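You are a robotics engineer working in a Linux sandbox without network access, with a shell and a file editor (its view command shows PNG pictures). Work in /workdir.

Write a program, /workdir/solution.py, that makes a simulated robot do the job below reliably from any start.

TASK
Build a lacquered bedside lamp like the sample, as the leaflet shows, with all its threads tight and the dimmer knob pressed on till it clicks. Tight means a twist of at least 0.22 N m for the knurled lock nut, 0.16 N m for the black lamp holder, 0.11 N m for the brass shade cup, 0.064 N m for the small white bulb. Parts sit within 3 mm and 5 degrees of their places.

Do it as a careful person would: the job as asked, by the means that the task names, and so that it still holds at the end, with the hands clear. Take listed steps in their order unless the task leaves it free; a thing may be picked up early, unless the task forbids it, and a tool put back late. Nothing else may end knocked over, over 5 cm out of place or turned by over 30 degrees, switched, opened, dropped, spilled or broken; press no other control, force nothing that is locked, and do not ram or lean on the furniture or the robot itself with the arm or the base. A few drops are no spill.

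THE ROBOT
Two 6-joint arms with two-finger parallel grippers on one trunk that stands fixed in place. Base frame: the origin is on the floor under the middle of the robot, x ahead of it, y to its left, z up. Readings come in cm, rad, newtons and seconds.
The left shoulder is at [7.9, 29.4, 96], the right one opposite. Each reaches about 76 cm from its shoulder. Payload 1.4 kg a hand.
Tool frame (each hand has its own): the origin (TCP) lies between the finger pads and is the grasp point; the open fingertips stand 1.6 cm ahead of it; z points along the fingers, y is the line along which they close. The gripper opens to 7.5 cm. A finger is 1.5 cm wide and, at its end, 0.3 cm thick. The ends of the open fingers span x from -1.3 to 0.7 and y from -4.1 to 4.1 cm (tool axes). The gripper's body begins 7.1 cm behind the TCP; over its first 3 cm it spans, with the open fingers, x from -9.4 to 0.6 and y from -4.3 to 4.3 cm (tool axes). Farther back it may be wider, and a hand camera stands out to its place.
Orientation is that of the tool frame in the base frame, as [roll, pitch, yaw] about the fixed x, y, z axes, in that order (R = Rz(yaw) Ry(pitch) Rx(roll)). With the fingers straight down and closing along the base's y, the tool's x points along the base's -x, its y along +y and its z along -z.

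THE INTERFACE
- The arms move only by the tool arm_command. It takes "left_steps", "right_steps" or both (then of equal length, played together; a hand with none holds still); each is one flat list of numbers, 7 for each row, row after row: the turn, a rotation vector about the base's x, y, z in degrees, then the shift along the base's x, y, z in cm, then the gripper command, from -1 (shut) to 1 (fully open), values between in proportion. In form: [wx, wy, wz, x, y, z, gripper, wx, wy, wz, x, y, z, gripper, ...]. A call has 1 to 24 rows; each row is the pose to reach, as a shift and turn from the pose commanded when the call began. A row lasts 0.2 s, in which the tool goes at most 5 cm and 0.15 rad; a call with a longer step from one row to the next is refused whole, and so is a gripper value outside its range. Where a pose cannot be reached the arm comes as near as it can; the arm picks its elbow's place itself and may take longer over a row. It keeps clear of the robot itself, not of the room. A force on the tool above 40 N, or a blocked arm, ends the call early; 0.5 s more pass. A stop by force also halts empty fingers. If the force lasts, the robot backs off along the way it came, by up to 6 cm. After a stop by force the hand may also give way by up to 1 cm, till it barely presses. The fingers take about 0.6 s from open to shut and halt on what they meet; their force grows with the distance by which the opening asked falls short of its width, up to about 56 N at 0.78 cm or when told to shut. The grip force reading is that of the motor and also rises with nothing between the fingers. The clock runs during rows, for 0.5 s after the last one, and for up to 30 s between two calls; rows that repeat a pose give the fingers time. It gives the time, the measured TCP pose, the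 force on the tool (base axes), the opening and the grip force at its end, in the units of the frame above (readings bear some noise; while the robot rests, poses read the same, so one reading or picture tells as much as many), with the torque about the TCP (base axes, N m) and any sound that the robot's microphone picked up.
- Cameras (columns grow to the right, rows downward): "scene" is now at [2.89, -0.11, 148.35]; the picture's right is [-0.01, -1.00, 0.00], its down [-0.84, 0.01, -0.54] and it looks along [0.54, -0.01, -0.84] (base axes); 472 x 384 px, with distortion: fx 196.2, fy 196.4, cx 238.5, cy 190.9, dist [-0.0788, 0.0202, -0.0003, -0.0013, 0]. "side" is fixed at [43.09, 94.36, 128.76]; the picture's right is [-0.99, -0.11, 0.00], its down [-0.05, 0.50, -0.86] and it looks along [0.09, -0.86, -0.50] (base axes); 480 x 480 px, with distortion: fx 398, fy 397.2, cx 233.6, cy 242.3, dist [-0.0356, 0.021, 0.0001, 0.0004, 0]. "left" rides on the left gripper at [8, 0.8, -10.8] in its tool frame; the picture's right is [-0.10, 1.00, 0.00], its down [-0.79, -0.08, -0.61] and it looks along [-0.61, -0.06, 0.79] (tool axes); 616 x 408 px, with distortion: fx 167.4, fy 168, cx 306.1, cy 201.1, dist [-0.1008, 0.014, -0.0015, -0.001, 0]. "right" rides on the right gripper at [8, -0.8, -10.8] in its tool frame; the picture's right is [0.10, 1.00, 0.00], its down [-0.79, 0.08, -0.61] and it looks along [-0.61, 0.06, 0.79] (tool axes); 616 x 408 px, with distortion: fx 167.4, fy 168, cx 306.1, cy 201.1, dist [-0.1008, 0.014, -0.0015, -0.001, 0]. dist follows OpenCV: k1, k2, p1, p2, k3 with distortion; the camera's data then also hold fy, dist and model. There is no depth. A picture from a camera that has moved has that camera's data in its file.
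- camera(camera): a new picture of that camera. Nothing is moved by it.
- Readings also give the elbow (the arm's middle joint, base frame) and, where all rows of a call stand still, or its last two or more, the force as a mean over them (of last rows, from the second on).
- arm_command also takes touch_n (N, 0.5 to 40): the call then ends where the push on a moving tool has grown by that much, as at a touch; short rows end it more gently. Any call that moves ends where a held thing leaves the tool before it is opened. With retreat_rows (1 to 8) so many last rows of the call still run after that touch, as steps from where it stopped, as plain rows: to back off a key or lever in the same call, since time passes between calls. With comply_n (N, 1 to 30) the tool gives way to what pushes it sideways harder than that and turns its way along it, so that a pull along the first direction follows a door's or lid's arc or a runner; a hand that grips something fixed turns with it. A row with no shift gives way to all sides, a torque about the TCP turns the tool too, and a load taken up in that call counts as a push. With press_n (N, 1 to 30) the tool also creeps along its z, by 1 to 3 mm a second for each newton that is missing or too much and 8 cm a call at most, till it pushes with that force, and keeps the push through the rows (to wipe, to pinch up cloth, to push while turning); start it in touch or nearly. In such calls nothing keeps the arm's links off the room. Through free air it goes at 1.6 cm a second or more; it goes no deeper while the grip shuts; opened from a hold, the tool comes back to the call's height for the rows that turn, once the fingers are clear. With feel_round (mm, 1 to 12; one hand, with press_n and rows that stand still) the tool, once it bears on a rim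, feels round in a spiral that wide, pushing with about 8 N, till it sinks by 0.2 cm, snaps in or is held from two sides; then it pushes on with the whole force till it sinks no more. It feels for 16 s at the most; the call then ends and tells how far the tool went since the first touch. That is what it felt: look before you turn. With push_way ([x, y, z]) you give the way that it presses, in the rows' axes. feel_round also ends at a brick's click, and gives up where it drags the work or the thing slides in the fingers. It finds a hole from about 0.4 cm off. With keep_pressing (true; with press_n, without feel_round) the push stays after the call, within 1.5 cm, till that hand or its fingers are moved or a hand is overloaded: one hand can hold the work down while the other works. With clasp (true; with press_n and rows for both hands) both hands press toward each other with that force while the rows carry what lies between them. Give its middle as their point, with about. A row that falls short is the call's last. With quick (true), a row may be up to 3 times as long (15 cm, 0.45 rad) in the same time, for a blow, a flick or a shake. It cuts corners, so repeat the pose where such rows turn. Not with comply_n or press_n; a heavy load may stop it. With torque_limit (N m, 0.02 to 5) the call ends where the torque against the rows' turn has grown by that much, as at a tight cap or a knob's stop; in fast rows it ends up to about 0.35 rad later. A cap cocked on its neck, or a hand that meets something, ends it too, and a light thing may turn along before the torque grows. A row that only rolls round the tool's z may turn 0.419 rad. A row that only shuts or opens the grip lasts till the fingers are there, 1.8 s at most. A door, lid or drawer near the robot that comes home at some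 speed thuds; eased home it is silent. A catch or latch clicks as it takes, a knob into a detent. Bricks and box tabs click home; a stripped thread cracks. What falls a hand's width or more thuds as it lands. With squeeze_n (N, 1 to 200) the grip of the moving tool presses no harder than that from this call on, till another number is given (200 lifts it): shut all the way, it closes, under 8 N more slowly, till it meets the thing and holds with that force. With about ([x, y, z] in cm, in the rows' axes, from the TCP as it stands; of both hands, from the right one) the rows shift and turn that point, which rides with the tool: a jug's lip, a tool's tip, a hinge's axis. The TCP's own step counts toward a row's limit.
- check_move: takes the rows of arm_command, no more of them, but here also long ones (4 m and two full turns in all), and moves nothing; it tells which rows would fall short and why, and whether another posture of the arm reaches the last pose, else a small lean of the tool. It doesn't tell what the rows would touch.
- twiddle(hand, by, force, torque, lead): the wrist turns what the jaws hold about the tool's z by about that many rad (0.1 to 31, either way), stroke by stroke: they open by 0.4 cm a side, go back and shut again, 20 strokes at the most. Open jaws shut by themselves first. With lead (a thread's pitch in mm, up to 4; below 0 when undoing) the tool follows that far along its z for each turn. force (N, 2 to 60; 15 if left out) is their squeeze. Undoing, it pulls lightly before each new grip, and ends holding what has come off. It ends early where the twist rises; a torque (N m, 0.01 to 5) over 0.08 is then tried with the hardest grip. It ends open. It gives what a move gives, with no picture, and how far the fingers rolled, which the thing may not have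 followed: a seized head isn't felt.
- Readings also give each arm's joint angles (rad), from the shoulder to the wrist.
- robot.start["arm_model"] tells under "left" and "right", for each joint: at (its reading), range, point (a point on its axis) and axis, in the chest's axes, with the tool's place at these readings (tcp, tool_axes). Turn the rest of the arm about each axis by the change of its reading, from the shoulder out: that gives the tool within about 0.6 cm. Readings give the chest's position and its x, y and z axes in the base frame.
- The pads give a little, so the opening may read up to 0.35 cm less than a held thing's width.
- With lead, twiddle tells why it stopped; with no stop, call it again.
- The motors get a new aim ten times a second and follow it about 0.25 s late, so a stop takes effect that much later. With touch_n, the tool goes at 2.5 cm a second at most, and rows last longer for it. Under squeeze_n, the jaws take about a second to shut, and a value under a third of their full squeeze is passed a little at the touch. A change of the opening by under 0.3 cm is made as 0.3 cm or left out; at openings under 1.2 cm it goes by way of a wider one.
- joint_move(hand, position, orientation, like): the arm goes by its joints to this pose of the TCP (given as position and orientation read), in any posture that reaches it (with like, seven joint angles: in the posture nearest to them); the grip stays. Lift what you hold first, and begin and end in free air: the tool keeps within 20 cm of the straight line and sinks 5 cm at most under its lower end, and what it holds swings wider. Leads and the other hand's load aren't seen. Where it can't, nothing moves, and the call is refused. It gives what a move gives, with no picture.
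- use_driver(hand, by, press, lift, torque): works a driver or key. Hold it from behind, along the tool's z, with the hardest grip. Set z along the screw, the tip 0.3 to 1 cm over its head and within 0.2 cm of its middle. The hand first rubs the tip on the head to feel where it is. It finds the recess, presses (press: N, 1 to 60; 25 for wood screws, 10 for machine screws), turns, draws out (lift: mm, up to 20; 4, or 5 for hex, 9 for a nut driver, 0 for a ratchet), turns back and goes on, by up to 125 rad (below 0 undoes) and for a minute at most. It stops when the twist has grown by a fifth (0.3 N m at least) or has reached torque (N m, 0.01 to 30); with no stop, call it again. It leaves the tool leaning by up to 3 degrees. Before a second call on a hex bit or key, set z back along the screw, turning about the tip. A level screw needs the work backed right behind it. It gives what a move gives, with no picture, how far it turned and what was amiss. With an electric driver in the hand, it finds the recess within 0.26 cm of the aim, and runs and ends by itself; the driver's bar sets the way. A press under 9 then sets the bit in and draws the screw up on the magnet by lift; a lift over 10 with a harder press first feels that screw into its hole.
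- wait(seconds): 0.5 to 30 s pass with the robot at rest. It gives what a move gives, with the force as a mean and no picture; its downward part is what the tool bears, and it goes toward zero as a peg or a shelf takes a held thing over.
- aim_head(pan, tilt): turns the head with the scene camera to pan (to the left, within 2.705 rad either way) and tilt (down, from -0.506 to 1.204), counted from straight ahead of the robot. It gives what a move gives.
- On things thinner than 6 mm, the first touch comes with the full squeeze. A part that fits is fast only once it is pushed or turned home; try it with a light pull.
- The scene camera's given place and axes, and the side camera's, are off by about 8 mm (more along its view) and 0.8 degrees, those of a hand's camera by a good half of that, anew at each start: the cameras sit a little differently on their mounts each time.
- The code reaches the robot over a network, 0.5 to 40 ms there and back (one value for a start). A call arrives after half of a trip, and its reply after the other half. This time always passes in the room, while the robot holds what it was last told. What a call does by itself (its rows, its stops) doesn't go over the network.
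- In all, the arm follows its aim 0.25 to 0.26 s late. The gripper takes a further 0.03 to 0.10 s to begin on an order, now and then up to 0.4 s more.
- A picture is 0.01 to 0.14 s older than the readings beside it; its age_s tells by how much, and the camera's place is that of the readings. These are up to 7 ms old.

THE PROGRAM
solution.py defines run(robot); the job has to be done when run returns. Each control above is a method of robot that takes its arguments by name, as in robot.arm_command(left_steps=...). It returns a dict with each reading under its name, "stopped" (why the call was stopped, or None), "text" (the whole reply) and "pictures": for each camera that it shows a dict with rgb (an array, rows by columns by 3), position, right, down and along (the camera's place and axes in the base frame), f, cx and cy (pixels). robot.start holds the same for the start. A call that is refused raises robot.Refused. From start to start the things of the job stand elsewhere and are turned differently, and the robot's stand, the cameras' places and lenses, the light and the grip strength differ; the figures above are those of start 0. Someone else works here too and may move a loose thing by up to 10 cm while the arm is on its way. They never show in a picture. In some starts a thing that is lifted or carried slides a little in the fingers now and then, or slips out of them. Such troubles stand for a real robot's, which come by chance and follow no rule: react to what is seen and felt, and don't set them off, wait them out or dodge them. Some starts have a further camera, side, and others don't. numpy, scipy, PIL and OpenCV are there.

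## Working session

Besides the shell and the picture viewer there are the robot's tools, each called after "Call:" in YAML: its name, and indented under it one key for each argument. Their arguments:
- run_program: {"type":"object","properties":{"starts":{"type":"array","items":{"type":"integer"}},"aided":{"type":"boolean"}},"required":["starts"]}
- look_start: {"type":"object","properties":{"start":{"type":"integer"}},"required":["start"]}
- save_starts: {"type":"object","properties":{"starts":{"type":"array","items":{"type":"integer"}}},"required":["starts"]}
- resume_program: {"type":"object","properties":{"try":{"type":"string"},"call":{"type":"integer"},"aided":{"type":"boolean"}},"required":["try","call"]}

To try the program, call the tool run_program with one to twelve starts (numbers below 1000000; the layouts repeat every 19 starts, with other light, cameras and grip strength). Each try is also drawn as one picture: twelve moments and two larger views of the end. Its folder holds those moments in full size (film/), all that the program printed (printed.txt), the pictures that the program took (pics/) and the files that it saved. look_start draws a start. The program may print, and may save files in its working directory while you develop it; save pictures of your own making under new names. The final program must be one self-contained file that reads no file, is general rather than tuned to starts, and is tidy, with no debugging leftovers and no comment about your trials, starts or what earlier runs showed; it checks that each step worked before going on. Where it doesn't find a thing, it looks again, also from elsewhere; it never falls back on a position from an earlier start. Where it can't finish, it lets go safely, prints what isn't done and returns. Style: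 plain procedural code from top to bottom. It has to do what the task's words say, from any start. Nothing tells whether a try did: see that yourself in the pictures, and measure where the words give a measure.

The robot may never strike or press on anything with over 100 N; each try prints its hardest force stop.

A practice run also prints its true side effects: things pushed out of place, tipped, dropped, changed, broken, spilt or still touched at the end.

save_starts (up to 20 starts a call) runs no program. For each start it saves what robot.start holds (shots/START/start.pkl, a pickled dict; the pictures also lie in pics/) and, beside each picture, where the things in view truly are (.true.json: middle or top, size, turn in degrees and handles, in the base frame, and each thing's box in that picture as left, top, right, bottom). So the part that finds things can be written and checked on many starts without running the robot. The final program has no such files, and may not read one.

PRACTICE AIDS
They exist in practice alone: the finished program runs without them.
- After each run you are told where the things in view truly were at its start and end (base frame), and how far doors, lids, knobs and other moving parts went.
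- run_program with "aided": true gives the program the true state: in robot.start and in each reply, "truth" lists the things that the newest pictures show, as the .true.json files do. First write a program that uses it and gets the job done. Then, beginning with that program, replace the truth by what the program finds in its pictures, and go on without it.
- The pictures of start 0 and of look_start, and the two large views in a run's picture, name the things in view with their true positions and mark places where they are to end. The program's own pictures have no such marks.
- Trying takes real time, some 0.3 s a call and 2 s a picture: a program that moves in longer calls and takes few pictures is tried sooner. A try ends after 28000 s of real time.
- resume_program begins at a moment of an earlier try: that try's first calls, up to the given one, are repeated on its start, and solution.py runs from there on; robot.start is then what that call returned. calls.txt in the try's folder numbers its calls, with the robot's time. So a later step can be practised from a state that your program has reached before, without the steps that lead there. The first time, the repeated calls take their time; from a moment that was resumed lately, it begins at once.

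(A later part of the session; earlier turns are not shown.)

```bash
cd /workdir && ls && wc -l src/*
```

```text
dev
pics
runs
shots
solution.py
src
src_ctx5
start0
v
  119 src/10_motion.py
  244 src/20_belief.py
  553 src/30_vision.py
  289 src/40_moves.py
  388 src/50_pick.py
  455 src/60_build.py
 2048 total
```

```bash
cd /workdir && cat src/10_motion* src/20_belief*
```

```text
import contextlib

import cv2
import numpy as np
from scipy.optimize import linear_sum_assignment
from scipy.spatial.transform import Rotation

# ---------------------------------------------------------------- geometry

UP = np.array([0.0, 0.0, 1.0])


def turn(vector):
    return cv2.Rodrigues(np.asarray(vector, float))[0]


def turn_of(matrix):
    return Rotation.from_matrix(matrix).as_rotvec()


def frame(position=(0, 0, 0), rotation=np.eye(3)):
    result = np.eye(4)
    result[:3, :3], result[:3, 3] = rotation, position
    return result


def turn_about(point, vector):
    rotation = turn(vector)
    return frame(point - rotation @ point, rotation)


def apply(pose, points):
    return np.asarray(points) @ pose[:3, :3].T + pose[:3, 3]


def raised(pose, height):
    return frame(height * UP) @ pose


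def level_way(heading):
    return np.array([np.cos(np.radians(heading)), np.sin(np.radians(heading)), 0])


def heading_of(way):
    return np.degrees(np.arctan2(way[1], way[0]))


def wrapped(angle):
    return (angle + 180) % 360 - 180


def hand_pose(position, tilt, heading):
    """Tool frame with level jaws whose fingers lean from straight down toward the heading."""
    rotation = Rotation.from_euler("ZY", [heading, -tilt], degrees=True).as_matrix()
    return frame(position, rotation @ np.diag([-1.0, 1.0, -1.0]))


# ---------------------------------------------------------------- arm model

HANDS = ("left", "right")
JOINTS = [0, 1, 3, 4, 5, 6]
FRICTION = np.array([0.006, 0.017, 0.016, 0.020, 0.012, 0.012])
GEAR_PLAY = 0.002
ARM = {}
STATE = {}
BELIEF = {}


def chain(hand, q, stand=np.eye(4)):
    """Tool frame, joint axes and points on them for the joint angles q."""
    arm = ARM[hand]
    pose = stand @ arm["chest"]
    axes, points = np.zeros((6, 3)), np.zeros((6, 3))
    for k in range(6):
        axes[k], points[k] = pose[:3, :3] @ arm["axis"][k], apply(pose, arm["point"][k])
        pose = pose @ turn_about(arm["point"][k], arm["axis"][k] * (q[k] - arm["at"][k]))
    return pose @ arm["tool"], axes, points


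def solve(hand, goal, q, stand=np.eye(4), offset=0.0, margin=0.0):
    """Joint angles near q that put the tool at the goal frame, or None."""
    low, high = ARM[hand]["range"].T
    for _ in range(25):
        tool, axes, points = chain(hand, q + offset, stand)
        error = np.r_[goal[:3, 3] - tool[:3, 3], 20 * turn_of(goal[:3, :3] @ tool[:3, :3].T)]
        if np.linalg.norm(error) < 0.002:
            return q
        jacobian = np.c_[np.cross(axes, tool[:3, 3] - points), 20 * axes].T
        step = np.linalg.solve(jacobian.T @ jacobian + 0.2 * np.eye(6), jacobian.T @ error)
        q = np.clip(q + step / max(1, np.abs(step).max() / 0.5), low + margin, high - margin)
    return None


def read(reply):
    """Takes over the readings of a reply."""
    STATE["reply"] = reply
    STATE["heard"] += str(reply.get("heard") or "")
    for hand, arm in ARM.items():
        rotation = Rotation.from_euler("xyz", reply[hand + "_orientation"]).as_matrix()
        coarse = np.array(reply[hand + "_joint angles"])[JOINTS]
        fine = solve(hand, frame(reply[hand + "_position"], rotation), coarse)
        motor = coarse if fine is None else fine
        arm["way"] = np.clip(arm["way"] + (motor - arm["motor"]) / GEAR_PLAY, -1, 1)
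        arm["motor"], arm["width"] = motor, reply[hand + "_width"]


def set_up_arms(robot):
    STATE.update(robot=robot, heard="", busy="left", retries=0, chance=np.random.default_rng(0))
    start = robot.start
    for hand in HANDS:
        model = start["arm_model"][hand]
        at, axis = np.array(model["at"])[JOINTS], np.array(model["axis"])[JOINTS]
        ARM[hand] = dict(
            at=at, axis=axis / np.linalg.norm(axis, axis=1, keepdims=True),
            point=np.array(model["point"])[JOINTS], range=np.array(model["range"])[JOINTS],
            chest=frame(start["chest position"], np.array(start["chest axes"]).T),
            tool=frame(model["tcp"], Rotation.from_matrix(np.array(model["tool_axes"]).T).as_matrix()),
            motor=at, command=at, way=np.zeros(6), grip=1.0, friction=np.array([FRICTION, FRICTION]))
    read(start)


# ---------------------------------------------------------------- what is known of the robot and the things

def value(name):
    return BELIEF["mean"][BELIEF["names"] == name]


def drop_unknown(name):
    keep = BELIEF["names"] != name
    BELIEF.update(names=BELIEF["names"][keep], mean=BELIEF["mean"][keep], cov=BELIEF["cov"][np.ix_(keep, keep)])


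def add_unknown(name, sigma, mean=0.0):
    """Adds six numbers that the pictures are to tell, or starts them afresh."""
    drop_unknown(name)
    cov = np.pad(BELIEF["cov"], (0, 6))
    cov[-6:, -6:] = np.diag((np.asarray(sigma, float) + 1e-4) ** 2)
    BELIEF.update(names=np.r_[BELIEF["names"], [name] * 6], mean=np.r_[BELIEF["mean"], np.zeros(6) + mean], cov=cov)


def loosen(name, sigma):
    """Allows for a change of about sigma in an unknown since it was last seen."""
    chosen = BELIEF["names"] == name
    BELIEF["cov"][chosen, chosen] += np.square(sigma)


def reset_belief():
    STATE.update(postures=0, calibrated=False, clutter=[])
    THINGS.clear()
    BELIEF.update(names=np.array([], str), mean=np.zeros(0), cov=np.zeros((0, 0)))
    add_unknown("scene mount", [0.8, 0.8, 1.2, 0.015, 0.015, 0.015])
    for hand in HANDS:
        ARM[hand]["wobble"] = None
        add_unknown(hand + " offset", [0.02, 0.02, 0.02, 0.04, 0.04, 0.04])
        add_unknown(hand + " play", [0.001] * 6, [-0.002, -0.0005, 0, -0.001, -0.0015, -0.001])
        add_unknown(hand + " sag", [0, 0.001, 0.001, 0.004, 0.004, 0.004], [0, 0.001, 0.001, 0.004, 0.005, 0.005])
        add_unknown(hand + " stand", [0.8, 0.8, 1.0, 0.012, 0.012, 0.005])
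        add_unknown(hand + " mount", [0.5, 0.5, 0.5, 0.01, 0.01, 0.01])


def nudged(pose, name):
    """The pose, shifted and turned about its own origin by the unknown of that name."""
    six = value(name)
    return frame(pose[:3, 3] + six[:3], turn(six[3:]) @ pose[:3, :3])


def twists(name, point, axes=np.eye(3)):
    """How space moves for a small change of each unknown, if the named one shifts and turns it at the point."""
    result = np.zeros((6, len(BELIEF["mean"])))
    result[:, BELIEF["names"] == name] = np.block([[axes, np.cross(point, axes.T).T], [0 * axes, axes]])
    return result


def stand_of(hand):
    shoulder = frame(apply(ARM[hand]["chest"], ARM[hand]["point"][0]))
    return nudged(shoulder, hand + " stand") @ np.linalg.inv(shoulder)


def error_terms(hand, q, way):
    """The weights with which the unknowns of an arm add to its joint readings."""
    tool, axes, points = chain(hand, q)
    load = np.zeros(6)
    for mass, place, joints in ((1.4, points[1:3].mean(0), 2), (1.0, points[2:4].mean(0), 3),
                                (0.9, points[4], 4), (0.8, apply(tool, [0, 0, -9]), 6)):
        load[:joints] -= 0.098 * mass * (np.cross(place - points, UP) * axes).sum(1)[:joints]
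    return {hand + " offset": np.ones(6), hand + " play": way, hand + " sag": load}


def joint_error(terms):
    return sum(value(name) * weight for name, weight in terms.items())


def posture(hand):
    """All that tells where an arm is now. Each new posture has a small error of its own, its wobble."""
    arm = ARM[hand]
    if arm["wobble"] is None or np.abs(arm["motor"] - arm["wobble at"]).max() > 0.1:
        STATE["postures"] += 1
        arm["wobble"], arm["wobble at"] = f"wobble {STATE['postures']}", arm["motor"]
        add_unknown(arm["wobble"], [0.001, 0.0007, 0.0007, 0.0012, 0.0015, 0.0012])
    terms = {**error_terms(hand, arm["motor"], arm["way"]), arm["wobble"]: np.ones(6)}
    return dict(motor=arm["motor"], width=arm["width"], terms=terms)


def forget_wobbles():
    for name in set(BELIEF["names"]) - {arm["wobble"] for arm in ARM.values()}:
        if name.startswith("wobble"):
            drop_unknown(name)


def true_tool(hand, state):
    """The true tool frame in that posture, and how the unknowns move it."""
    tool, axes, points = chain(hand, state["motor"] + joint_error(state["terms"]), stand_of(hand))
    motion = twists(hand + " stand", points[0])
    for name, weight in state["terms"].items():
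        motion[:, BELIEF["names"] == name] = np.c_[np.cross(points, axes), axes].T * weight
    return tool, motion


def tool_now(hand):
    return true_tool(hand, posture(hand))[0]


def reach(hand, goal, seed, margin=0.04):
    """The motor angles near the seed that truly put the tool at the goal frame, or None."""
    for _ in range(2):
        if seed is not None:
            seed = solve(hand, goal, seed, stand_of(hand), joint_error(error_terms(hand, seed, 0)), margin)
    return seed


# ---------------------------------------------------------------- the parts

TABLE = 74.0
# Colour and outline of each kind of thing: convex pieces, each as (radius, height) pairs about the thing's axis.
KINDS = {
    "cone": ("red", [[(2.93, 0), (2.88, 0.7), (2.33, 1.24), (1.39, 1.79)]]),
    "disc": ("yellow", [[(2.39, 0), (2.41, 0.8)]]),
    "spacer": ("yellow", [[(1.29, 0), (1.28, 0.72)]]),
    "vase": ("black", [[(1.64, 0), (2.76, 0.67), (2.76, 1.77), (1.36, 3.16)]]),
    "neck": ("green", [[(1.85, 0), (1.86, 0.72), (1.57, 1.07), (0.99, 1.37)]]),
    "nut": ("yellow", [[(1.5, 0), (1.5, 0.8)]]),
    "holder": ("black", [[(1.55, 0), (1.6, 1.15)], [(1.2, 1.15), (1.16, 3.3)]]),
    "cup": ("yellow", [[(2.84, 0), (2.82, 1.32)]]),
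    "bulb": ("white", [[(0.7, 1.5), (1.2, 2.5), (1.33, 3.4), (1.3, 4.4), (1.0, 5.2), (0.5, 5.6)], [(0.58, 0), (0.58, 1.5)]]),
    "shade": ("yellow", [[(2.51, 0), (2.56, 7.7)]]),
    "knob": ("yellow", [[(1.03, 0), (0.98, 1.1)]]),
    "pin": ("grey", [[(0.3, 0), (0.3, 0.65)]]),
    "crown": ("black", [[(2.2, 0), (2.82, 0.7), (2.85, 1.38), (2.35, 1.73), (1.42, 2.08)]]),
    "base": ("red", [[(6.68, 0), (6.76, 1.67), (6.09, 2.28), (4.5, 2.51)], [(0.5, 2.6), (0.5, 19.5)]]),
    "sample": ("red", [[(6.68, 0), (6.76, 1.67), (6.09, 2.28), (4.5, 2.51)], [(2.9, 2.6), (2.9, 31.0)]]),
}
KINDS.update({colour + " bead": (colour, [[(1.29, 0), (1.82, 0.21), (2.06, 0.82), (2.04, 1.17), (1.81, 1.45), (1.01, 1.77)]])
              for colour in ("red", "green", "blue")})
EITHER_WAY_UP = ("disc", "spacer", "red bead", "green bead", "blue bead", "nut", "cup", "shade", "knob")
# The parts in the order of building. Their levels, like all heights on the lamp, are counted from the foot of its base.
PARTS = [("cone", 2.5), ("disc", 4.3), ("green bead", 5.2), ("spacer", 7.0), ("vase", 7.8), ("spacer", 11.0), ("red bead", 11.8),
         ("disc", 13.6), ("blue bead", 14.5), ("neck", 16.3), ("nut", 17.7), ("holder", 18.75), ("cup", 20.0), ("bulb", 20.8),
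         ("shade", 20.4), ("crown", 27.5), ("knob", 2.6)]
ROD_TOP, HOLDER_TOP = 19.5, 22.2
THINGS = []
CIRCLE = np.array([[np.cos(a), np.sin(a), 0] for a in np.linspace(0, 2 * np.pi, 48, endpoint=False)])
# One finger with the jaws shut, and the gripper's body, wrist and camera, as corners in the tool frame.
FINGER = np.array([[0.7, 0, 1.6], [0.7, 0.3, 1.6], [-0.5, 0, 1.6], [-0.5, 0.3, 1.6],
                   [0.7, 0, -5], [0.7, 2.4, -5], [-5.5, 0, -4], [-5.5, 2.4, -4]])
BODY = [np.array([[x, y, z] for x, z in profile for y in (-half_width, half_width)]) for half_width, profile in (
    (4.6, [(0.8, -5), (-7, -5), (-9.4, -6.8), (-9.4, -10.1), (0.8, -10.1)]),
    (3.2, [(-1.2, -10), (-7.6, -10), (-7.6, -19), (-1.2, -19)]),
    (2.3, [(8.8, -10.4), (10.0, -12.1), (8.2, -13.5), (7.0, -11.6)]))]


def clouds(kind):
    return [np.vstack([CIRCLE * radius + UP * height for radius, height in piece]) for piece in KINDS[kind][1]]


def fingers(width):
    return [(FINGER + [0, width / 2, 0]) * [1, side, 1] for side in (1, -1)]


def lying_bulb(middle, heading):
    """The frame of the bulb as it lies on the table with the middle of its glass there and its cap toward the heading."""
    return frame([*middle[:2], TABLE + 1.3], turn(heading * UP) @ turn([0, -np.pi / 2, 0])) @ frame([0, 0, -3.6])


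def upside_down(kind, pose):
    return pose @ frame(height_of(kind) * UP, turn([0, np.pi, 0]))


def put(thing, pose, sigma, on="table"):
    """Starts the estimate of a thing's pose afresh: on the table, on the lamp's base or in a hand, in the frame of that."""
    thing.update(anchor=pose, on=on)
    add_unknown(thing["name"], sigma)


def lose(thing):
    thing.update(anchor=None, on="table")
    drop_unknown(thing["name"])


def pose_of(thing):
    return nudged(thing["anchor"], thing["name"])


def first(kind):
    return next((thing for thing in THINGS if thing["kind"] == kind), None)


def placed_things():
    return [thing for thing in THINGS if (first("base") if thing["on"] == "base" else thing)["anchor"] is not None]


def held_thing(hand):
    return next((thing for thing in THINGS if thing["on"] == hand), None)


def radius_of(kind):
    return max(radius for piece in KINDS[kind][1] for radius, _ in piece)


def height_of(kind):
    return max(height for piece in KINDS[kind][1] for _, height in piece)


def points_of(thing, pose):
    return apply(pose, np.vstack(clouds(thing["kind"])))


def carrier_of(thing, tools=None):
    """The frame of what a thing is on, now or with the tools as given, and how the unknowns move it."""
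    if thing["on"] in HANDS:
        return tools[thing["on"]] if tools else true_tool(thing["on"], posture(thing["on"]))
    return room_pose(first("base")) if thing["on"] == "base" else (np.eye(4), 0)


def room_pose(thing, tools=None):
    """A thing's frame in the room, and how the unknowns move it."""
    carrier, motion = carrier_of(thing, tools)
    pose = carrier @ pose_of(thing)
    return pose, motion + twists(thing["name"], pose[:3, 3], carrier[:3, :3])


def on_lamp(height, offset=0):
    """A point at a height over the foot of the lamp's base, on its axis or offset from that."""
    return apply(room_pose(first("base"))[0], height * UP + offset)


def off_axis(pose):
    return np.linalg.norm((pose[:3, 3] - on_lamp(0))[:2])


def obstacles(leave_out=()):
    """Everything that stands on the table, as upright cylinders: x, y, radius, and the heights of top and bottom."""
    result = list(STATE["clutter"])
    for thing in placed_things():
        if thing["on"] not in HANDS and thing["name"] not in leave_out:
            for cloud in clouds(thing["kind"]):
                points = apply(room_pose(thing)[0], cloud)
                middle = points[:, :2].mean(0)
                result.append([*middle, np.linalg.norm(points[:, :2] - middle, axis=1).max(), points[:, 2].max(), TABLE])
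    return np.array(result).reshape(-1, 5)


def room_around(point, cylinders):
    return (np.linalg.norm(point[:2] - cylinders[:, :2], axis=1) - cylinders[:, 2]).min(initial=99)
```

```bash
cd /workdir && cat src/30_vision*
```

```text
# ---------------------------------------------------------------- pictures

GRID = np.stack(np.meshgrid(np.arange(15, 85, 0.25), np.arange(-65, 70, 0.25), [TABLE], indexing="ij"), -1)[:, :, 0]
HUES = {"red": (335, 378), "yellow": (18, 70), "green": (95, 185), "blue": (195, 270)}


def camera_frame(data):
    return frame(data["position"], Rotation.from_matrix(np.array([data["right"], data["down"], data["along"]]).T).as_matrix())


def place_camera(picture):
    """Sets the picture's camera frame and tool frames from the present belief."""
    name = picture["camera"]
    picture["tools"] = {hand: true_tool(hand, picture[hand]) for hand in HANDS}
    carrier, motion = picture["tools"].get(name, (np.eye(4), 0))
    picture["pose"] = carrier @ nudged(picture["mount"], name + " mount")
    picture["motion"] = motion + twists(name + " mount", picture["pose"][:3, 3], carrier[:3, :3])


def project(picture, points):
    """Pixel places of points; far outside the picture for those beside or behind the camera."""
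    local = (points - picture["pose"][:3, 3]) @ picture["pose"][:3, :3]
    ahead = local[..., 2] > 0.25 * np.linalg.norm(local, axis=-1)
    x, y = (np.where(ahead, local[..., k] / np.maximum(local[..., 2], 1e-6), 4.0) for k in (0, 1))
    k1, k2, p1, p2, k3 = picture["dist"]
    r2 = x * x + y * y
    gain = 1 + r2 * (k1 + r2 * (k2 + r2 * k3))
    return np.stack([picture["f"] * (x * gain + 2 * p1 * x * y + p2 * (r2 + 2 * x * x)) + picture["cx"],
                     picture["fy"] * (y * gain + 2 * p2 * x * y + p1 * (r2 + 2 * y * y)) + picture["cy"]], -1)


def sample(image, pixels):
    pixels = np.atleast_3d(pixels.T).T.astype(np.float32) if pixels.ndim == 2 else pixels.astype(np.float32)
    return cv2.remap(image, pixels[..., 0], pixels[..., 1], cv2.INTER_LINEAR)


def free_view(picture):
    """Mask of the pixels that the robot itself does not cover."""
    mask = np.zeros(picture["rgb"].shape[:2], np.uint8)
    mask[3:-3, 3:-3] = 1
    for hand in HANDS:
        state, own = picture[hand], hand == picture["camera"]
        tool = picture["tools"][hand][0]
        pieces = [apply(tool, piece) for piece in fingers(state["width"]) + BODY[:2 if own else 3]]
        if not own:
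            pieces += links(chain(hand, state["motor"])[2])
        for k, piece in enumerate(pieces):
            pixels = project(picture, piece)
            pixels = pixels[np.abs(pixels).max(1) < 1500]
            if len(pixels):
                hull = cv2.convexHull(pixels.round().astype(np.int32))
                cv2.fillConvexPoly(mask, hull, 0)
                cv2.polylines(mask, [hull], True, 0, 2 + own if k < 4 and STATE["calibrated"] else 17)
    return mask


def links(points):
    """The upper arm, the forearm and the wrist as convex pieces."""
    joint = 3.6 * np.array([[x, y, z] for x in (-1, 1) for y in (-1, 1) for z in (-1, 1)])
    return [np.vstack([points[k] + joint, points[k + 1] + joint]) for k in range(1, 5)]


def develop(data, camera):
    """Makes a picture ready for use, with its colours as shares of the table's colour."""
    picture = dict(data, camera=camera, mount=camera_frame(data), **{hand: posture(hand) for hand in HANDS})
    if camera in HANDS:
        picture["mount"] = np.linalg.inv(chain(camera, ARM[camera]["motor"])[0]) @ picture["mount"]
    place_camera(picture)
    picture["free"] = free_view(picture)
    colours = picture["rgb"].astype(np.float32)
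    pixels = project(picture, GRID[70:200:4, 90:450:4].reshape(-1, 3))
    bare = (sample(picture["free"], pixels)[0] > 0) & ~covered(pixels, [line for _, line in known_outlines(picture)], 3.0)
    seen = sample(colours, pixels)[0][bare]
    if len(seen) > 100:
        ARM.get(camera, STATE)["white"] = np.median(seen[seen.min(1) >= np.percentile(seen.min(1), 30)], axis=0) + 1
    picture["colours"] = colours / ARM.get(camera, STATE)["white"]
    return picture


def colour_masks(colours):
    """Which of the colours, given as shares of the table's, are those of the parts and of the bare table."""
    hue, strength, light = cv2.split(cv2.cvtColor(colours, cv2.COLOR_RGB2HSV))
    coloured = (strength > 0.3) & (strength * light > 0.07)
    masks = {name: coloured & ((hue - low) % 360 < high - low) for name, (low, high) in HUES.items()}
    masks["black"] = (light < 0.45) & (strength * light < 0.12)
    masks["table"] = (light > 0.6) & (strength < 0.16)
    return masks


def seen_from_above(picture, points, lines):
    """The pixel places of points, and which of them the picture shows steeply enough, past the robot and those outlines."""
    free = picture["free"].copy()
    for _, pixels, _ in lines:
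        cv2.fillConvexPoly(free, pixels.round().astype(np.int32), 0)
    pixels, sight = project(picture, points), picture["pose"][:3, 3] - points
    return pixels, (sample(free, pixels) > 0) & (sight[..., 2] > 0.42 * np.linalg.norm(sight, axis=-1))


def top_view(pictures, height):
    """The table as seen from above at that height over it: the pictures' median, past the robot and the known things."""
    grid, layers = GRID + height * UP, []
    for picture in pictures:
        pixels, valid = seen_from_above(picture, grid, [line for _, line in known_outlines(picture)])
        colours = sample(picture["colours"], pixels)
        bare = cv2.erode((colour_masks(colours)["table"] & valid).astype(np.float32), np.ones((5, 5)))[..., None]
        colours *= (cv2.blur(bare, (41, 41))[..., None] + 0.001) / (cv2.blur(colours * bare, (41, 41)) + 0.001)
        layers.append(np.where(valid[..., None], colours, np.inf))
    layers = np.sort(layers, axis=0)
    count = np.isfinite(layers).sum(0, keepdims=True)
    median = sum(np.take_along_axis(layers, np.maximum(count - k, 0) // 2, 0)[0] for k in (0, 1)) / 2
    return np.where(count[0] > 0, median, 1).astype(np.float32), count[0, ..., 0] > 0


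def find_spots(pictures, height=0.9):
    """Patches of one colour that stand free on the table: their colour, middle and radius."""
    colours, valid = top_view(pictures, height)
    masks = colour_masks(colours)
    masks["white"] = masks["table"] & (cv2.GaussianBlur(colours.min(2), (0, 0), 1.0) > 1.06)
    masks["any"] = ~masks["table"]
    spots = []
    for colour in ("red", "yellow", "green", "blue", "black", "white", "any"):
        mask = cv2.morphologyEx(masks[colour].astype(np.uint8), cv2.MORPH_CLOSE, np.ones((3, 3)))
        for contour in cv2.findContours(mask, cv2.RETR_LIST, cv2.CHAIN_APPROX_SIMPLE)[0]:
            hull = cv2.convexHull(contour)
            moments = cv2.moments(hull)
            radius = 0.25 * np.sqrt(moments["m00"] / np.pi)
            if not 0.6 < radius < 9 or cv2.arcLength(hull, True) * 0.25 > 9.5 * radius or cv2.contourArea(contour, True) > 0:
                continue
            middle = np.array([moments["m10"], moments["m01"]]) / moments["m00"]
            rays = hull[:, 0] - middle
            ring = middle + rays * (1 + 4 / np.linalg.norm(rays, axis=1, keepdims=True))
            if sample(masks["table"].astype(np.uint8), ring).mean() > 0.5:
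                spots.append(dict(colour=colour, radius=radius, whole=sample(valid.astype(np.uint8), ring).mean() > 0.85,
                                  point=GRID[0, 0] + [0.25 * middle[1], 0.25 * middle[0], height]))
    return spots


# ---------------------------------------------------------------- fitting the belief to the pictures

def improve(prior, jacobian, residual):
    """One Gauss-Newton step of the belief, from a prior given as mean and inverse covariance."""
    mean, information = prior
    BELIEF["cov"] = np.linalg.inv(information + jacobian.T @ jacobian)
    BELIEF["mean"] = BELIEF["mean"] + BELIEF["cov"] @ (information @ (mean - BELIEF["mean"]) - jacobian.T @ residual)


def align(pictures):
    """Brings the hand cameras' pictures into rough agreement with the first picture by their patches of colour."""
    prior = BELIEF["mean"].copy(), np.linalg.inv(BELIEF["cov"])
    spots = [[spot for spot in find_spots([picture]) if spot["whole"] and spot["colour"] not in ("white", "any")]
             for picture in pictures]
    sights = [np.array([np.linalg.solve(picture["pose"], np.r_[spot["point"], 1])[:3] for spot in found]).reshape(-1, 3)
              for picture, found in zip(pictures, spots)]
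    for scale in (4, 3, 2, 1.5, 1, 0.7, 0.5, 0.5):
        seen = []
        for picture, sight in zip(pictures, sights):
            place_camera(picture)
            rays = sight @ picture["pose"][:3, :3].T
            rays /= rays[:, 2:]
            points = picture["pose"][:3, 3] + rays * (TABLE + 0.9 - picture["pose"][2, 3])
            shifts = picture["motion"][:3] - np.cross(points[:, None], picture["motion"][3:].T).transpose(0, 2, 1)
            seen.append((points[:, :2], (shifts - rays[..., None] * shifts[:, 2:])[:, :2]))
        rows, residuals = [], []
        for found, (points, shifts) in zip(spots[1:], seen[1:]):
            for spot, point, shift in zip(found, points, shifts):
                alike = np.array([other["colour"] == spot["colour"] and 0.6 < spot["radius"] / other["radius"] < 1.7
                                  for other in spots[0]])
                gaps = np.linalg.norm(point - seen[0][0], axis=1) + 100 * ~alike
                k = gaps.argmin()
                weight = 2 / (1 + (gaps[k] / scale) ** 2)
                rows.append(weight * (shift - seen[0][1][k]))
                residuals.append(weight * (point - seen[0][0][k]))
        improve(prior, np.vstack(rows), np.concatenate(residuals))
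    for picture in pictures:
        place_camera(picture)


def outline(picture, cloud):
    """Points along the outline of a convex piece, with their pixel places and outward normals; None if out of view."""
    pixels = project(picture, cloud)
    if np.abs(pixels).max() > 1500:
        return None
    corners = cv2.convexHull(pixels.astype(np.float32), returnPoints=False)[:, 0]
    corners = np.r_[corners, corners[0]]
    sides = np.diff(pixels[corners], axis=0)
    run = np.r_[0, np.cumsum(np.linalg.norm(sides, axis=1))]
    stops = (np.arange(36) + 0.5) / 36 * run[-1]
    side = np.searchsorted(run, stops) - 1
    share = ((stops - run[side]) / np.diff(run)[side])[:, None]
    points = cloud[corners[side]] * (1 - share) + cloud[corners[side + 1]] * share
    normals = sides[side][:, ::-1] * [1, -1] / np.diff(run)[side, None]
    return points, project(picture, points), normals


def find_edges(picture, pixels, normals, reach):
    """How far along each normal the nearest strong edge lies, and its contrast."""
    steps = np.arange(-reach - 1.5, reach + 1.51, 0.25)
    places = (pixels[:, None] + normals[:, None] * steps[:, None]).astype(np.float32)
    colours = cv2.remap(picture["colours"], places[..., 0], places[..., 1], cv2.INTER_CUBIC)
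    contrast, outside, steps = np.linalg.norm(colours[:, 6:] - colours[:, :-6], axis=2), colours[:, 6:], steps[3:-3]
    greyness = np.clip(1.6 - 2.5 * np.ptp(outside, axis=2) / (outside.max(2) + 0.05), 0.15, 1)
    best = (contrast * greyness * np.exp(-0.5 * (steps / reach) ** 2))[:, 3:-3].argmax(1) + 3
    row = np.arange(len(pixels))
    for _ in range(3):
        best = np.clip(best - 1 + contrast[row[:, None], best[:, None] + [-1, 0, 1]].argmax(1), 2, len(steps) - 3)
    before, peak, after = (contrast[row, best + k] for k in (-2, 0, 2))
    return steps[best] + np.clip(0.25 * (before - after) / np.minimum(before - 2 * peak + after, -1e-6), -0.5, 0.5), peak


def covered(pixels, lines, margin):
    """Which pixel places lie inside any of the outlines, or within the margin of one."""
    inside = np.zeros(len(pixels), bool)
    for _, places, normals in lines:
        inside |= (pixels @ normals.T - (places * normals).sum(1)).max(1) < margin
    return inside


def measure(picture, line, usable, reach):
    """Compares an outline with the picture: the gaps in pixels, their contrast, and how a twist of the thing moves them."""
    points, pixels, normals = (part[usable] for part in line)
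    gaps, contrast = find_edges(picture, pixels, normals, reach)
    slopes = ((project(picture, points[:, None] + 0.01 * np.eye(3)) - pixels[:, None]) * normals[:, None]).sum(2) / 0.01
    return -gaps, contrast, np.c_[slopes, np.cross(points, slopes)]


def outlines(picture, kind, pose):
    return [outline(picture, apply(pose, cloud)) for cloud in clouds(kind)]


def compare(picture, kind, lines, others, reach):
    """Measures what can be seen of a thing's outline past the robot and the other things."""
    results = []
    for line in lines if kind in ("holder", "bulb") else lines[:1]:
        if line is not None:
            usable = sample(picture["free"], line[1])[0] > 0
            usable &= ~covered(line[1], others, 2.0) & ~covered(line[1], [o for o in lines if o and o is not line], 1.0)
            if usable.sum() > 5:
                results.append(measure(picture, line, usable, reach))
    return [np.concatenate(part) for part in zip(*results)]


def trust(gaps, contrast, reach):
    return np.clip(contrast / 0.2 - 0.2, 0, 1) / (1 + (gaps / (0.3 * reach)) ** 2)


def adjust(pictures, reaches=(3, 2, 1.5), prior=None):
    """Fits the belief to the outlines of the things in the pictures."""
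    prior = prior or (BELIEF["mean"].copy(), np.linalg.inv(BELIEF["cov"]))
    things = placed_things()
    for reach in reaches:
        rows, residuals = [np.zeros((0, len(prior[0])))], [np.zeros(0)]
        for picture in pictures:
            place_camera(picture)
            poses = [room_pose(thing, picture["tools"]) for thing in things]
            lines = [outlines(picture, thing["kind"], pose) for thing, (pose, _) in zip(things, poses)]
            picture["match"] = {}
            for thing, (_, motion), own in zip(things, poses, lines):
                others = [line for group in lines if group is not own for line in group if line]
                result = compare(picture, thing["kind"], own, others, reach)
                if not result or (thing["kind"], thing["on"]) == ("bulb", "table"):
                    continue
                gaps, contrast, slopes = result
                weights = trust(gaps, contrast, reach)
                picture["match"][thing["name"]] = weights.mean(), len(gaps)
                picture.setdefault("gaps", {})[thing["name"]] = gaps, contrast  #D
                if weights.mean() > 0.3 * (reach < 2.5):
                    block = np.c_[slopes @ (motion - picture["motion"]), gaps]
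                    block -= 0.6 * weights @ block / (weights.sum() + 1)
                    block *= np.sqrt(weights)[:, None] / (0.3 if thing["kind"] == "base" else 0.7)
                    rows.append(block[:, :-1])
                    residuals.append(block[:, -1])
        improve(prior, np.vstack(rows), np.concatenate(residuals))
    for picture in pictures:
        place_camera(picture)


def colour_share(pictures, colour, points):
    """The share of these points that show the colour, wherever the pictures show them. Glare counts half."""
< truncated lines 281-286 >
...asks.get(colour, masks["table"]), 0.5 * (colours.min(2) > 1))
        shares += list(share[sample(picture["free"], pixels) > 0])
    return np.mean(shares) if shares else 0.0


def shows_colour(pictures, kind, pose):
    cloud = clouds(kind)[0]
    return colour_share(pictures, KINDS[kind][0], apply(pose, cloud.mean(0) + 0.75 * (cloud - cloud.mean(0))[::5]))


def known_outlines(picture, leave_out=None):
    """The colour and outline of each piece of the known things."""
    return [(KINDS[thing["kind"]][0], line) for thing in placed_things() if thing is not leave_out
            for line in outlines(picture, thing["kind"], room_pose(thing, picture["tools"])[0]) if line]


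def hiding(picture, kind, pose):
    """The known outlines within which that of a thing in this frame cannot be made out."""
    cloud, eye = apply(pose, clouds(kind)[0]), picture["pose"][:3, 3]
    distance, lowest = np.linalg.norm(cloud.mean(0) - eye), cloud[:, 2].min()
    return [line for colour, line in picture["known"] if colour == KINDS[kind][0]
            or line[0][:, 2].max() > lowest + 0.5 and np.linalg.norm(line[0] - eye, axis=1).min() < distance]


def fit_outline(pictures, kind, pose, freedom, reaches=(5, 3, 2, 1.5)):
    """Shifts and turns a frame, as the columns of freedom allow, till a thing of that kind fits the pictures.

    Gives how well it fits then, and the frame."""
    others = [hiding(picture, kind, pose) for picture in pictures]
    for reach in reaches:
        results = [compare(picture, kind, outlines(picture, kind, pose), lines, reach) for picture, lines in zip(pictures, others)]
        if not any(results):
            return 0.0, pose
        gaps, contrast, slopes = (np.concatenate(part) for part in zip(*filter(None, results)))
        weights = trust(gaps, contrast, reach)
        if weights.mean() < 0.12:
            return 0.0, pose
        slopes = np.c_[slopes[:, :3], slopes[:, 3:] - np.cross(pose[:3, 3], slopes[:, :3])] @ freedom
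        step = -freedom @ np.linalg.solve(slopes.T @ (slopes * weights[:, None]) + np.eye(6), slopes.T @ (weights * gaps))
        pose = frame(pose[:3, 3] + step[:3], turn(step[3:]) @ pose[:3, :3])
    return weights.sum() / (len(weights) + 15) * min(1, 0.2 + 1.5 * shows_colour(pictures, kind, pose)), pose


def best_of(fits):
    return max(fits, key=lambda fit: fit[0], default=(0.0, None))


def try_kind(pictures, kind, point):
    """Fits an upright thing on the table near a point. The sample differs from the bare base by its shade."""
    score, pose = fit_outline(pictures, kind, frame([*point[:2], TABLE]), np.diag([1.0, 1, 0, 0, 0, 0]))
    if kind in ("base", "sample") and score > 0 and not STATE["calibrated"]:
        shaded = colour_share(pictures, "yellow", apply(pose, np.linspace(21 * UP, 27 * UP, 10))) > 0.35
        score *= shaded == (kind == "sample")
    return score, pose


def follow_up(pictures, thing, sigma):
    """Looks round about a thing's believed place, in case it has moved by about sigma. Gives its new frame, or None."""
    kind, carrier, pose = thing["kind"], carrier_of(thing)[0], room_pose(thing)[0]
    freedom = np.kron(np.eye(2), carrier[:3, :3]) * sigma
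    for picture in pictures:
        picture["known"] = known_outlines(picture, thing)
    doubtful = thing.get("fallen") and thing["on"] in HANDS and len(pictures) > 1 and kind not in EITHER_WAY_UP
    near = fit_outline(pictures, kind, pose, 0.2 * freedom, (3, 2, 1.5))
    far = best_of(fit_outline(pictures, kind, start, freedom, (reach, reach, 5, 3, 2, 1.5))
                  for start in [pose] + [upside_down(kind, pose)] * bool(doubtful) for reach in (6, 12))
    log("    follow", thing["name"], near[0], far[0], (np.linalg.inv(pose) @ far[1])[:3, 2:].T.ravel(), level=2)  #D
    if far[0] > max(near[0] + 0.08, 0.25):
        log("  MOVED", thing["name"], near[0], far[0], far[1][:3, 3] - pose[:3, 3], far[1][:3, 2], level=0)  #D
        return np.linalg.inv(carrier) @ far[1]
    return None


def colour_votes(pictures, colour, layer):
    """For each point of a level layer, the share of the pictures that show a colour there which no known thing accounts for."""
    votes, count = np.zeros(layer.shape[:2], np.float32), 0.7
    for picture in pictures:
        pixels, valid = seen_from_above(picture, layer, [
            line for own_colour, line in picture["known"] if own_colour == colour or line[0][:, 2].max() > layer[0, 0, 2]])
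        masks = colour_masks(sample(picture["colours"], pixels))
        glossy_black = ~np.any([masks[name] for name in ("table", *HUES)], axis=0)
        votes += valid & (glossy_black if colour == "black" else masks[colour])
        count = count + valid
    return votes / count


def coloured_places(pictures, kind):
    """The points over the table, the likeliest first, round which a kind's colour shows that was not there at first."""
    grid, size, scores = GRID[::2, ::2] + np.array([0.6, 1.5, 3.0, 4.0])[:, None, None, None] * UP, radius_of(kind), []
    for layer in grid:
        now, before = (colour_votes(each, KINDS[kind][0], layer) for each in (pictures, STATE["first pictures"]))
        new = np.maximum(now - cv2.dilate(before, np.ones((3, 3))), 0) ** 2
        scores.append(cv2.GaussianBlur(new, (0, 0), size) - 0.6 * cv2.GaussianBlur(new, (0, 0), 4 * size))
    scores, places = np.array(scores), []
    while scores.max() > 0.04 and len(places) < 4:
        places.append(grid[np.unravel_index(scores.argmax(), scores.shape)])
        scores[np.linalg.norm((grid - places[-1])[..., :2], axis=-1) < 1.5 * size + 1] = 0
    return places


def resting_pose(kind, point, tilt, heading, floor=TABLE):
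    """The frame of a thing that lies on a floor with its middle over a point and its axis tilted toward a heading."""
    pose = frame(rotation=Rotation.from_euler("ZY", [heading, tilt], degrees=True).as_matrix())
    points = apply(pose, np.vstack(clouds(kind)))
    pose[:3, 3] = np.r_[point[:2] - 0.5 * height_of(kind) * pose[:2, 2], floor - points[:, 2].min()]
    return pose


def find_fallen(pictures, thing):
    """Looks for a thing in any way that it may have come to rest: upright, upside down, on its side, or on or against another."""
    kind, fits = thing["kind"], []
    for picture in pictures:
        picture["known"] = known_outlines(picture)
    flat, free = np.array([1, 1, 0, 0, 0, 0]), np.array([1, 1, 0.5, 0.15, 0.15, 0.15])
    for point in coloured_places(pictures, kind):
        views = [picture for picture in pictures if sample(picture["free"], project(picture, point + CIRCLE[::8])).all()]
        views = sorted(views, key=lambda picture: np.linalg.norm(picture["pose"][:3, 3] - point))[:8]
        floor = max(TABLE, point[2] - height_of(kind) / 2)
        starts = [(resting_pose(kind, point, tilt, 0), flat, 0.03 * (tilt > 0)) for tilt in (0, 180)]
        starts += [(resting_pose(kind, point, tilt, 0, floor), free, 0.08 + 0.03 * (tilt > 0)) for tilt in (0, 180)]
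        starts += [(resting_pose(kind, point, tilt, heading), free, 0.1) for tilt in (35, 90, 140) for heading in range(0, 360, 45)]
        for pose, freedom, doubt in starts:
            score, pose = fit_outline(views, kind, pose, np.diag(freedom), (7, 5, 4, 3, 2, 1.5))
            if points_of(thing, pose)[:, 2].min() > TABLE - 0.35:
                fits.append((score - doubt, pose, 0.3 * freedom))
    STATE["fits"] = fits  #D
    score, *found = best_of(fits)
    log("  fallen", thing["name"], score, found[0] is not None and (found[0][:3, 3], found[0][:3, 2]), level=0)  #D
    if score > 0.3:
        put(thing, *found)
        thing["fallen"] = True


def find_bulb(pictures, near=None):
    """The frame of the lying bulb, or None. It is bluer than the table and its shadow, and its cap is darker than its glass."""
    colours, valid = top_view(pictures, 1.3)
    light = colours.mean(2).clip(0.5, 1.3)
    blue = ((colours[..., 2] - colours[..., :2].mean(2)) / light).clip(-0.02, 0.07)
    odd = (np.ptp(colours, axis=2) > 0.2).astype(np.float32) + 0.3 * ~valid
    if near is not None:
        odd += np.linalg.norm(GRID[..., :2] - near[:2], axis=2) > 7
    offsets, best = np.moveaxis(np.mgrid[-20:21, -20:21] * 0.25, 0, -1), (0.0, None)
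    for heading in np.radians(np.arange(0, 360, 4)):
        along, across = offsets @ [np.cos(heading), np.sin(heading)], offsets @ [-np.sin(heading), np.cos(heading)]
        size = np.hypot(along / 2.0, across / 1.25)
        glass, cap = np.clip(5 - 5 * size, 0, 1), np.clip(2.8 - 4 * np.maximum(abs(along - 2.85), abs(across)), 0, 1)
        ring = ((size > 1.15) & (size < 1.9) | (np.hypot(along - 2.85, across) < 1.8)) & (np.hypot(along - 2.7, across) > 1.1) & (size > 1.15)
        glass, cap, ring = (part / part.sum() for part in (glass, cap, ring))
        score = sum(np.tanh(cv2.filter2D(image, -1, kernel) / scale) for image, kernel, scale in (
            (blue, glass - ring, 0.06), (blue, cap - ring, 0.08), (light, glass - ring, 0.4), (light, glass - cap, 0.5)))
        score -= 2 * cv2.filter2D(odd, -1, glass + ring)
        cell = np.unravel_index(score.argmax(), score.shape)
        if score[cell] > best[0]:
            weights = np.exp(30 * (score - score[cell]))
            best = score[cell], lying_bulb((GRID * weights[..., None]).sum((0, 1)) / weights.sum(), heading)
    STATE["bulb score"] = best[0]  #D
    return best[1] if best[0] > 0.9 else None


def find_pin(pictures):
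    """The frame of the knob's pin on the lamp's base, or None. Unlike a glare spot it stands out at one place in all pictures."""
    best, base = (0.0, None), room_pose(first("base"))[0]
    for heading in np.arange(125, 235, 0.5):
        pose, scores = frame(4.7 * level_way(heading) + 2.5 * UP), []
        for picture in pictures:
            line, = outlines(picture, "pin", base @ pose)
            if line is not None and sample(picture["free"], line[1]).all():
                middle = line[1].mean(0)
                inside, outside = (sample(picture["colours"], middle + size * (line[1] - middle))[0] for size in (0.55, 1.5))
                ground = np.median(outside, axis=0)
                scores.append(np.linalg.norm(inside - ground, axis=1).mean() - np.linalg.norm(outside - ground, axis=1).mean())
        score = np.sqrt(np.maximum(scores, 0)).sum() / (len(scores) + 1)
        best = max(best, (score, pose), key=lambda each: each[0])
    log("  pin", best[0], best[1] is not None and best[1][:3, 3])  #D
    return best[1] if best[0] > 0.15 else None


def search(pictures, wanted):
    """Looks in the pictures for the wanted upright things, and places those that it finds."""
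    kinds, fits, sites = sorted({thing["kind"] for thing in wanted}), [], []
    spots = [spot for spot in find_spots(pictures)
             if all(np.linalg.norm(spot["point"][:2] - other[:2]) > 1 for other in STATE["clutter"])]
    for picture in pictures:
        picture["known"] = known_outlines(picture)
    for kind in kinds:
        for spot in find_spots(pictures, 3.9) if kind == "shade" else spots:
            views = [p for p in pictures if p["pose"][2, 3] - TABLE > 0.35 * np.linalg.norm(p["pose"][:3, 3] - spot["point"])]
            glaring = spot["colour"] == "white" and kind in ("disc", "spacer", "nut", "cup")
            if (spot["colour"] in (KINDS[kind][0], "any") or glaring) and 0.5 < spot["radius"] / radius_of(kind) < 2:
                fits.append((*try_kind(views, kind, spot["point"]), kind))
    for score, pose, kind in sorted(fits, key=lambda fit: -fit[0]):
        gaps = [np.linalg.norm(site["place"] - pose[:3, 3]) for site in sites]
        near = [(gap, site) for gap, site in zip(gaps, sites) if gap < site["radius"] + 0.7 * radius_of(kind)]
        if not near:
            sites.append({"place": pose[:3, 3], "radius": radius_of(kind), kind: (score, pose)})
        elif near[0][0] < 1.5:
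            near[0][1].setdefault(kind, (score, pose))
    STATE["sites"] = sites if len(wanted) > 10 else STATE.get("sites")  #D
    scores = np.array([[site.get(thing["kind"], [0])[0] for site in sites] for thing in wanted]).reshape(len(wanted), -1)
    for row, column in zip(*linear_sum_assignment(scores, maximize=True)):
        if scores[row, column] > 0.25:
            put(wanted[row], sites[column][wanted[row]["kind"]][1], [0.5, 0.5, 0, 0, 0, 0])


def missing_things():
    return [thing for thing in THINGS if thing["anchor"] is None and thing["kind"] != "bulb"]


def fit_of(pictures, thing):
    """How well a thing's outline fitted the pictures when the belief was last adjusted to them."""
    matches = np.array([picture["match"].get(thing["name"], (0, 0)) for picture in pictures])
    return matches[:, 0] @ matches[:, 1] / (matches[:, 1].sum() + 5)


def first_sight(pictures):
    """Finds all things, and with them the errors of the arms and cameras."""
    THINGS[:] = [dict(name=f"{kind} {k}", kind=kind, level=level, anchor=None, on="table")
                 for k, (kind, level) in enumerate(PARTS + [("base", 0), ("sample", 0)])]
    start = dict(BELIEF)
    align(pictures)
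    for _ in range(2):
        for thing in THINGS:
            lose(thing)
        for _ in range(2):
            if missing_things():
                search(pictures, missing_things())
        size = len(start["mean"])
        mean, cov = BELIEF["mean"].copy(), BELIEF["cov"].copy()
        mean[:size], cov[:size, :size] = start["mean"], start["cov"]
        adjust(pictures, (4, 3, 2, 1.5), (mean, np.linalg.inv(cov)))
    place_bulb(pictures)
    known = obstacles()
    STATE["clutter"] = [[*spot["point"][:2], spot["radius"], TABLE + 2.3, TABLE] for spot in find_spots(pictures)
                        if spot["colour"] != "white" and room_around(spot["point"], known) > 1.5]
    for picture in pictures:
        picture["known"] = known_outlines(picture)
    STATE.update({"calibrated": True, "first pictures": pictures})


def place_bulb(pictures):
    bulb = first("bulb")
    if bulb["on"] == "table":
        lose(bulb)
        pose = find_bulb(pictures)
        if pose is not None:
            put(bulb, pose, [0] * 6)


def second_sight(pictures):
    """Finds out which things on the table are no longer where they were, and where they are now."""
    before = [(thing, pose_of(thing)) for thing in placed_things() if thing["on"] == "table" and thing["kind"] != "bulb"]
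    for thing, _ in before:
        loosen(thing["name"], [0.1, 0.1, 0, 0, 0, 0])
    adjust(pictures)
    for thing, _ in before:
        if fit_of(pictures, thing) < 0.3:
            log("  gone", thing["name"], fit_of(pictures, thing), level=0)  #D
            lose(thing)
    for thing in missing_things()[::-1]:
        if thing["level"]:
            find_fallen(pictures, thing)
        if thing["anchor"] is None:
            search(pictures, [thing])
    for thing, pose in before:
        if thing["anchor"] is None:
            put(thing, pose, [0.3, 0.3, 0, 0, 0, 0])
    adjust(pictures)
    place_bulb(pictures)
```

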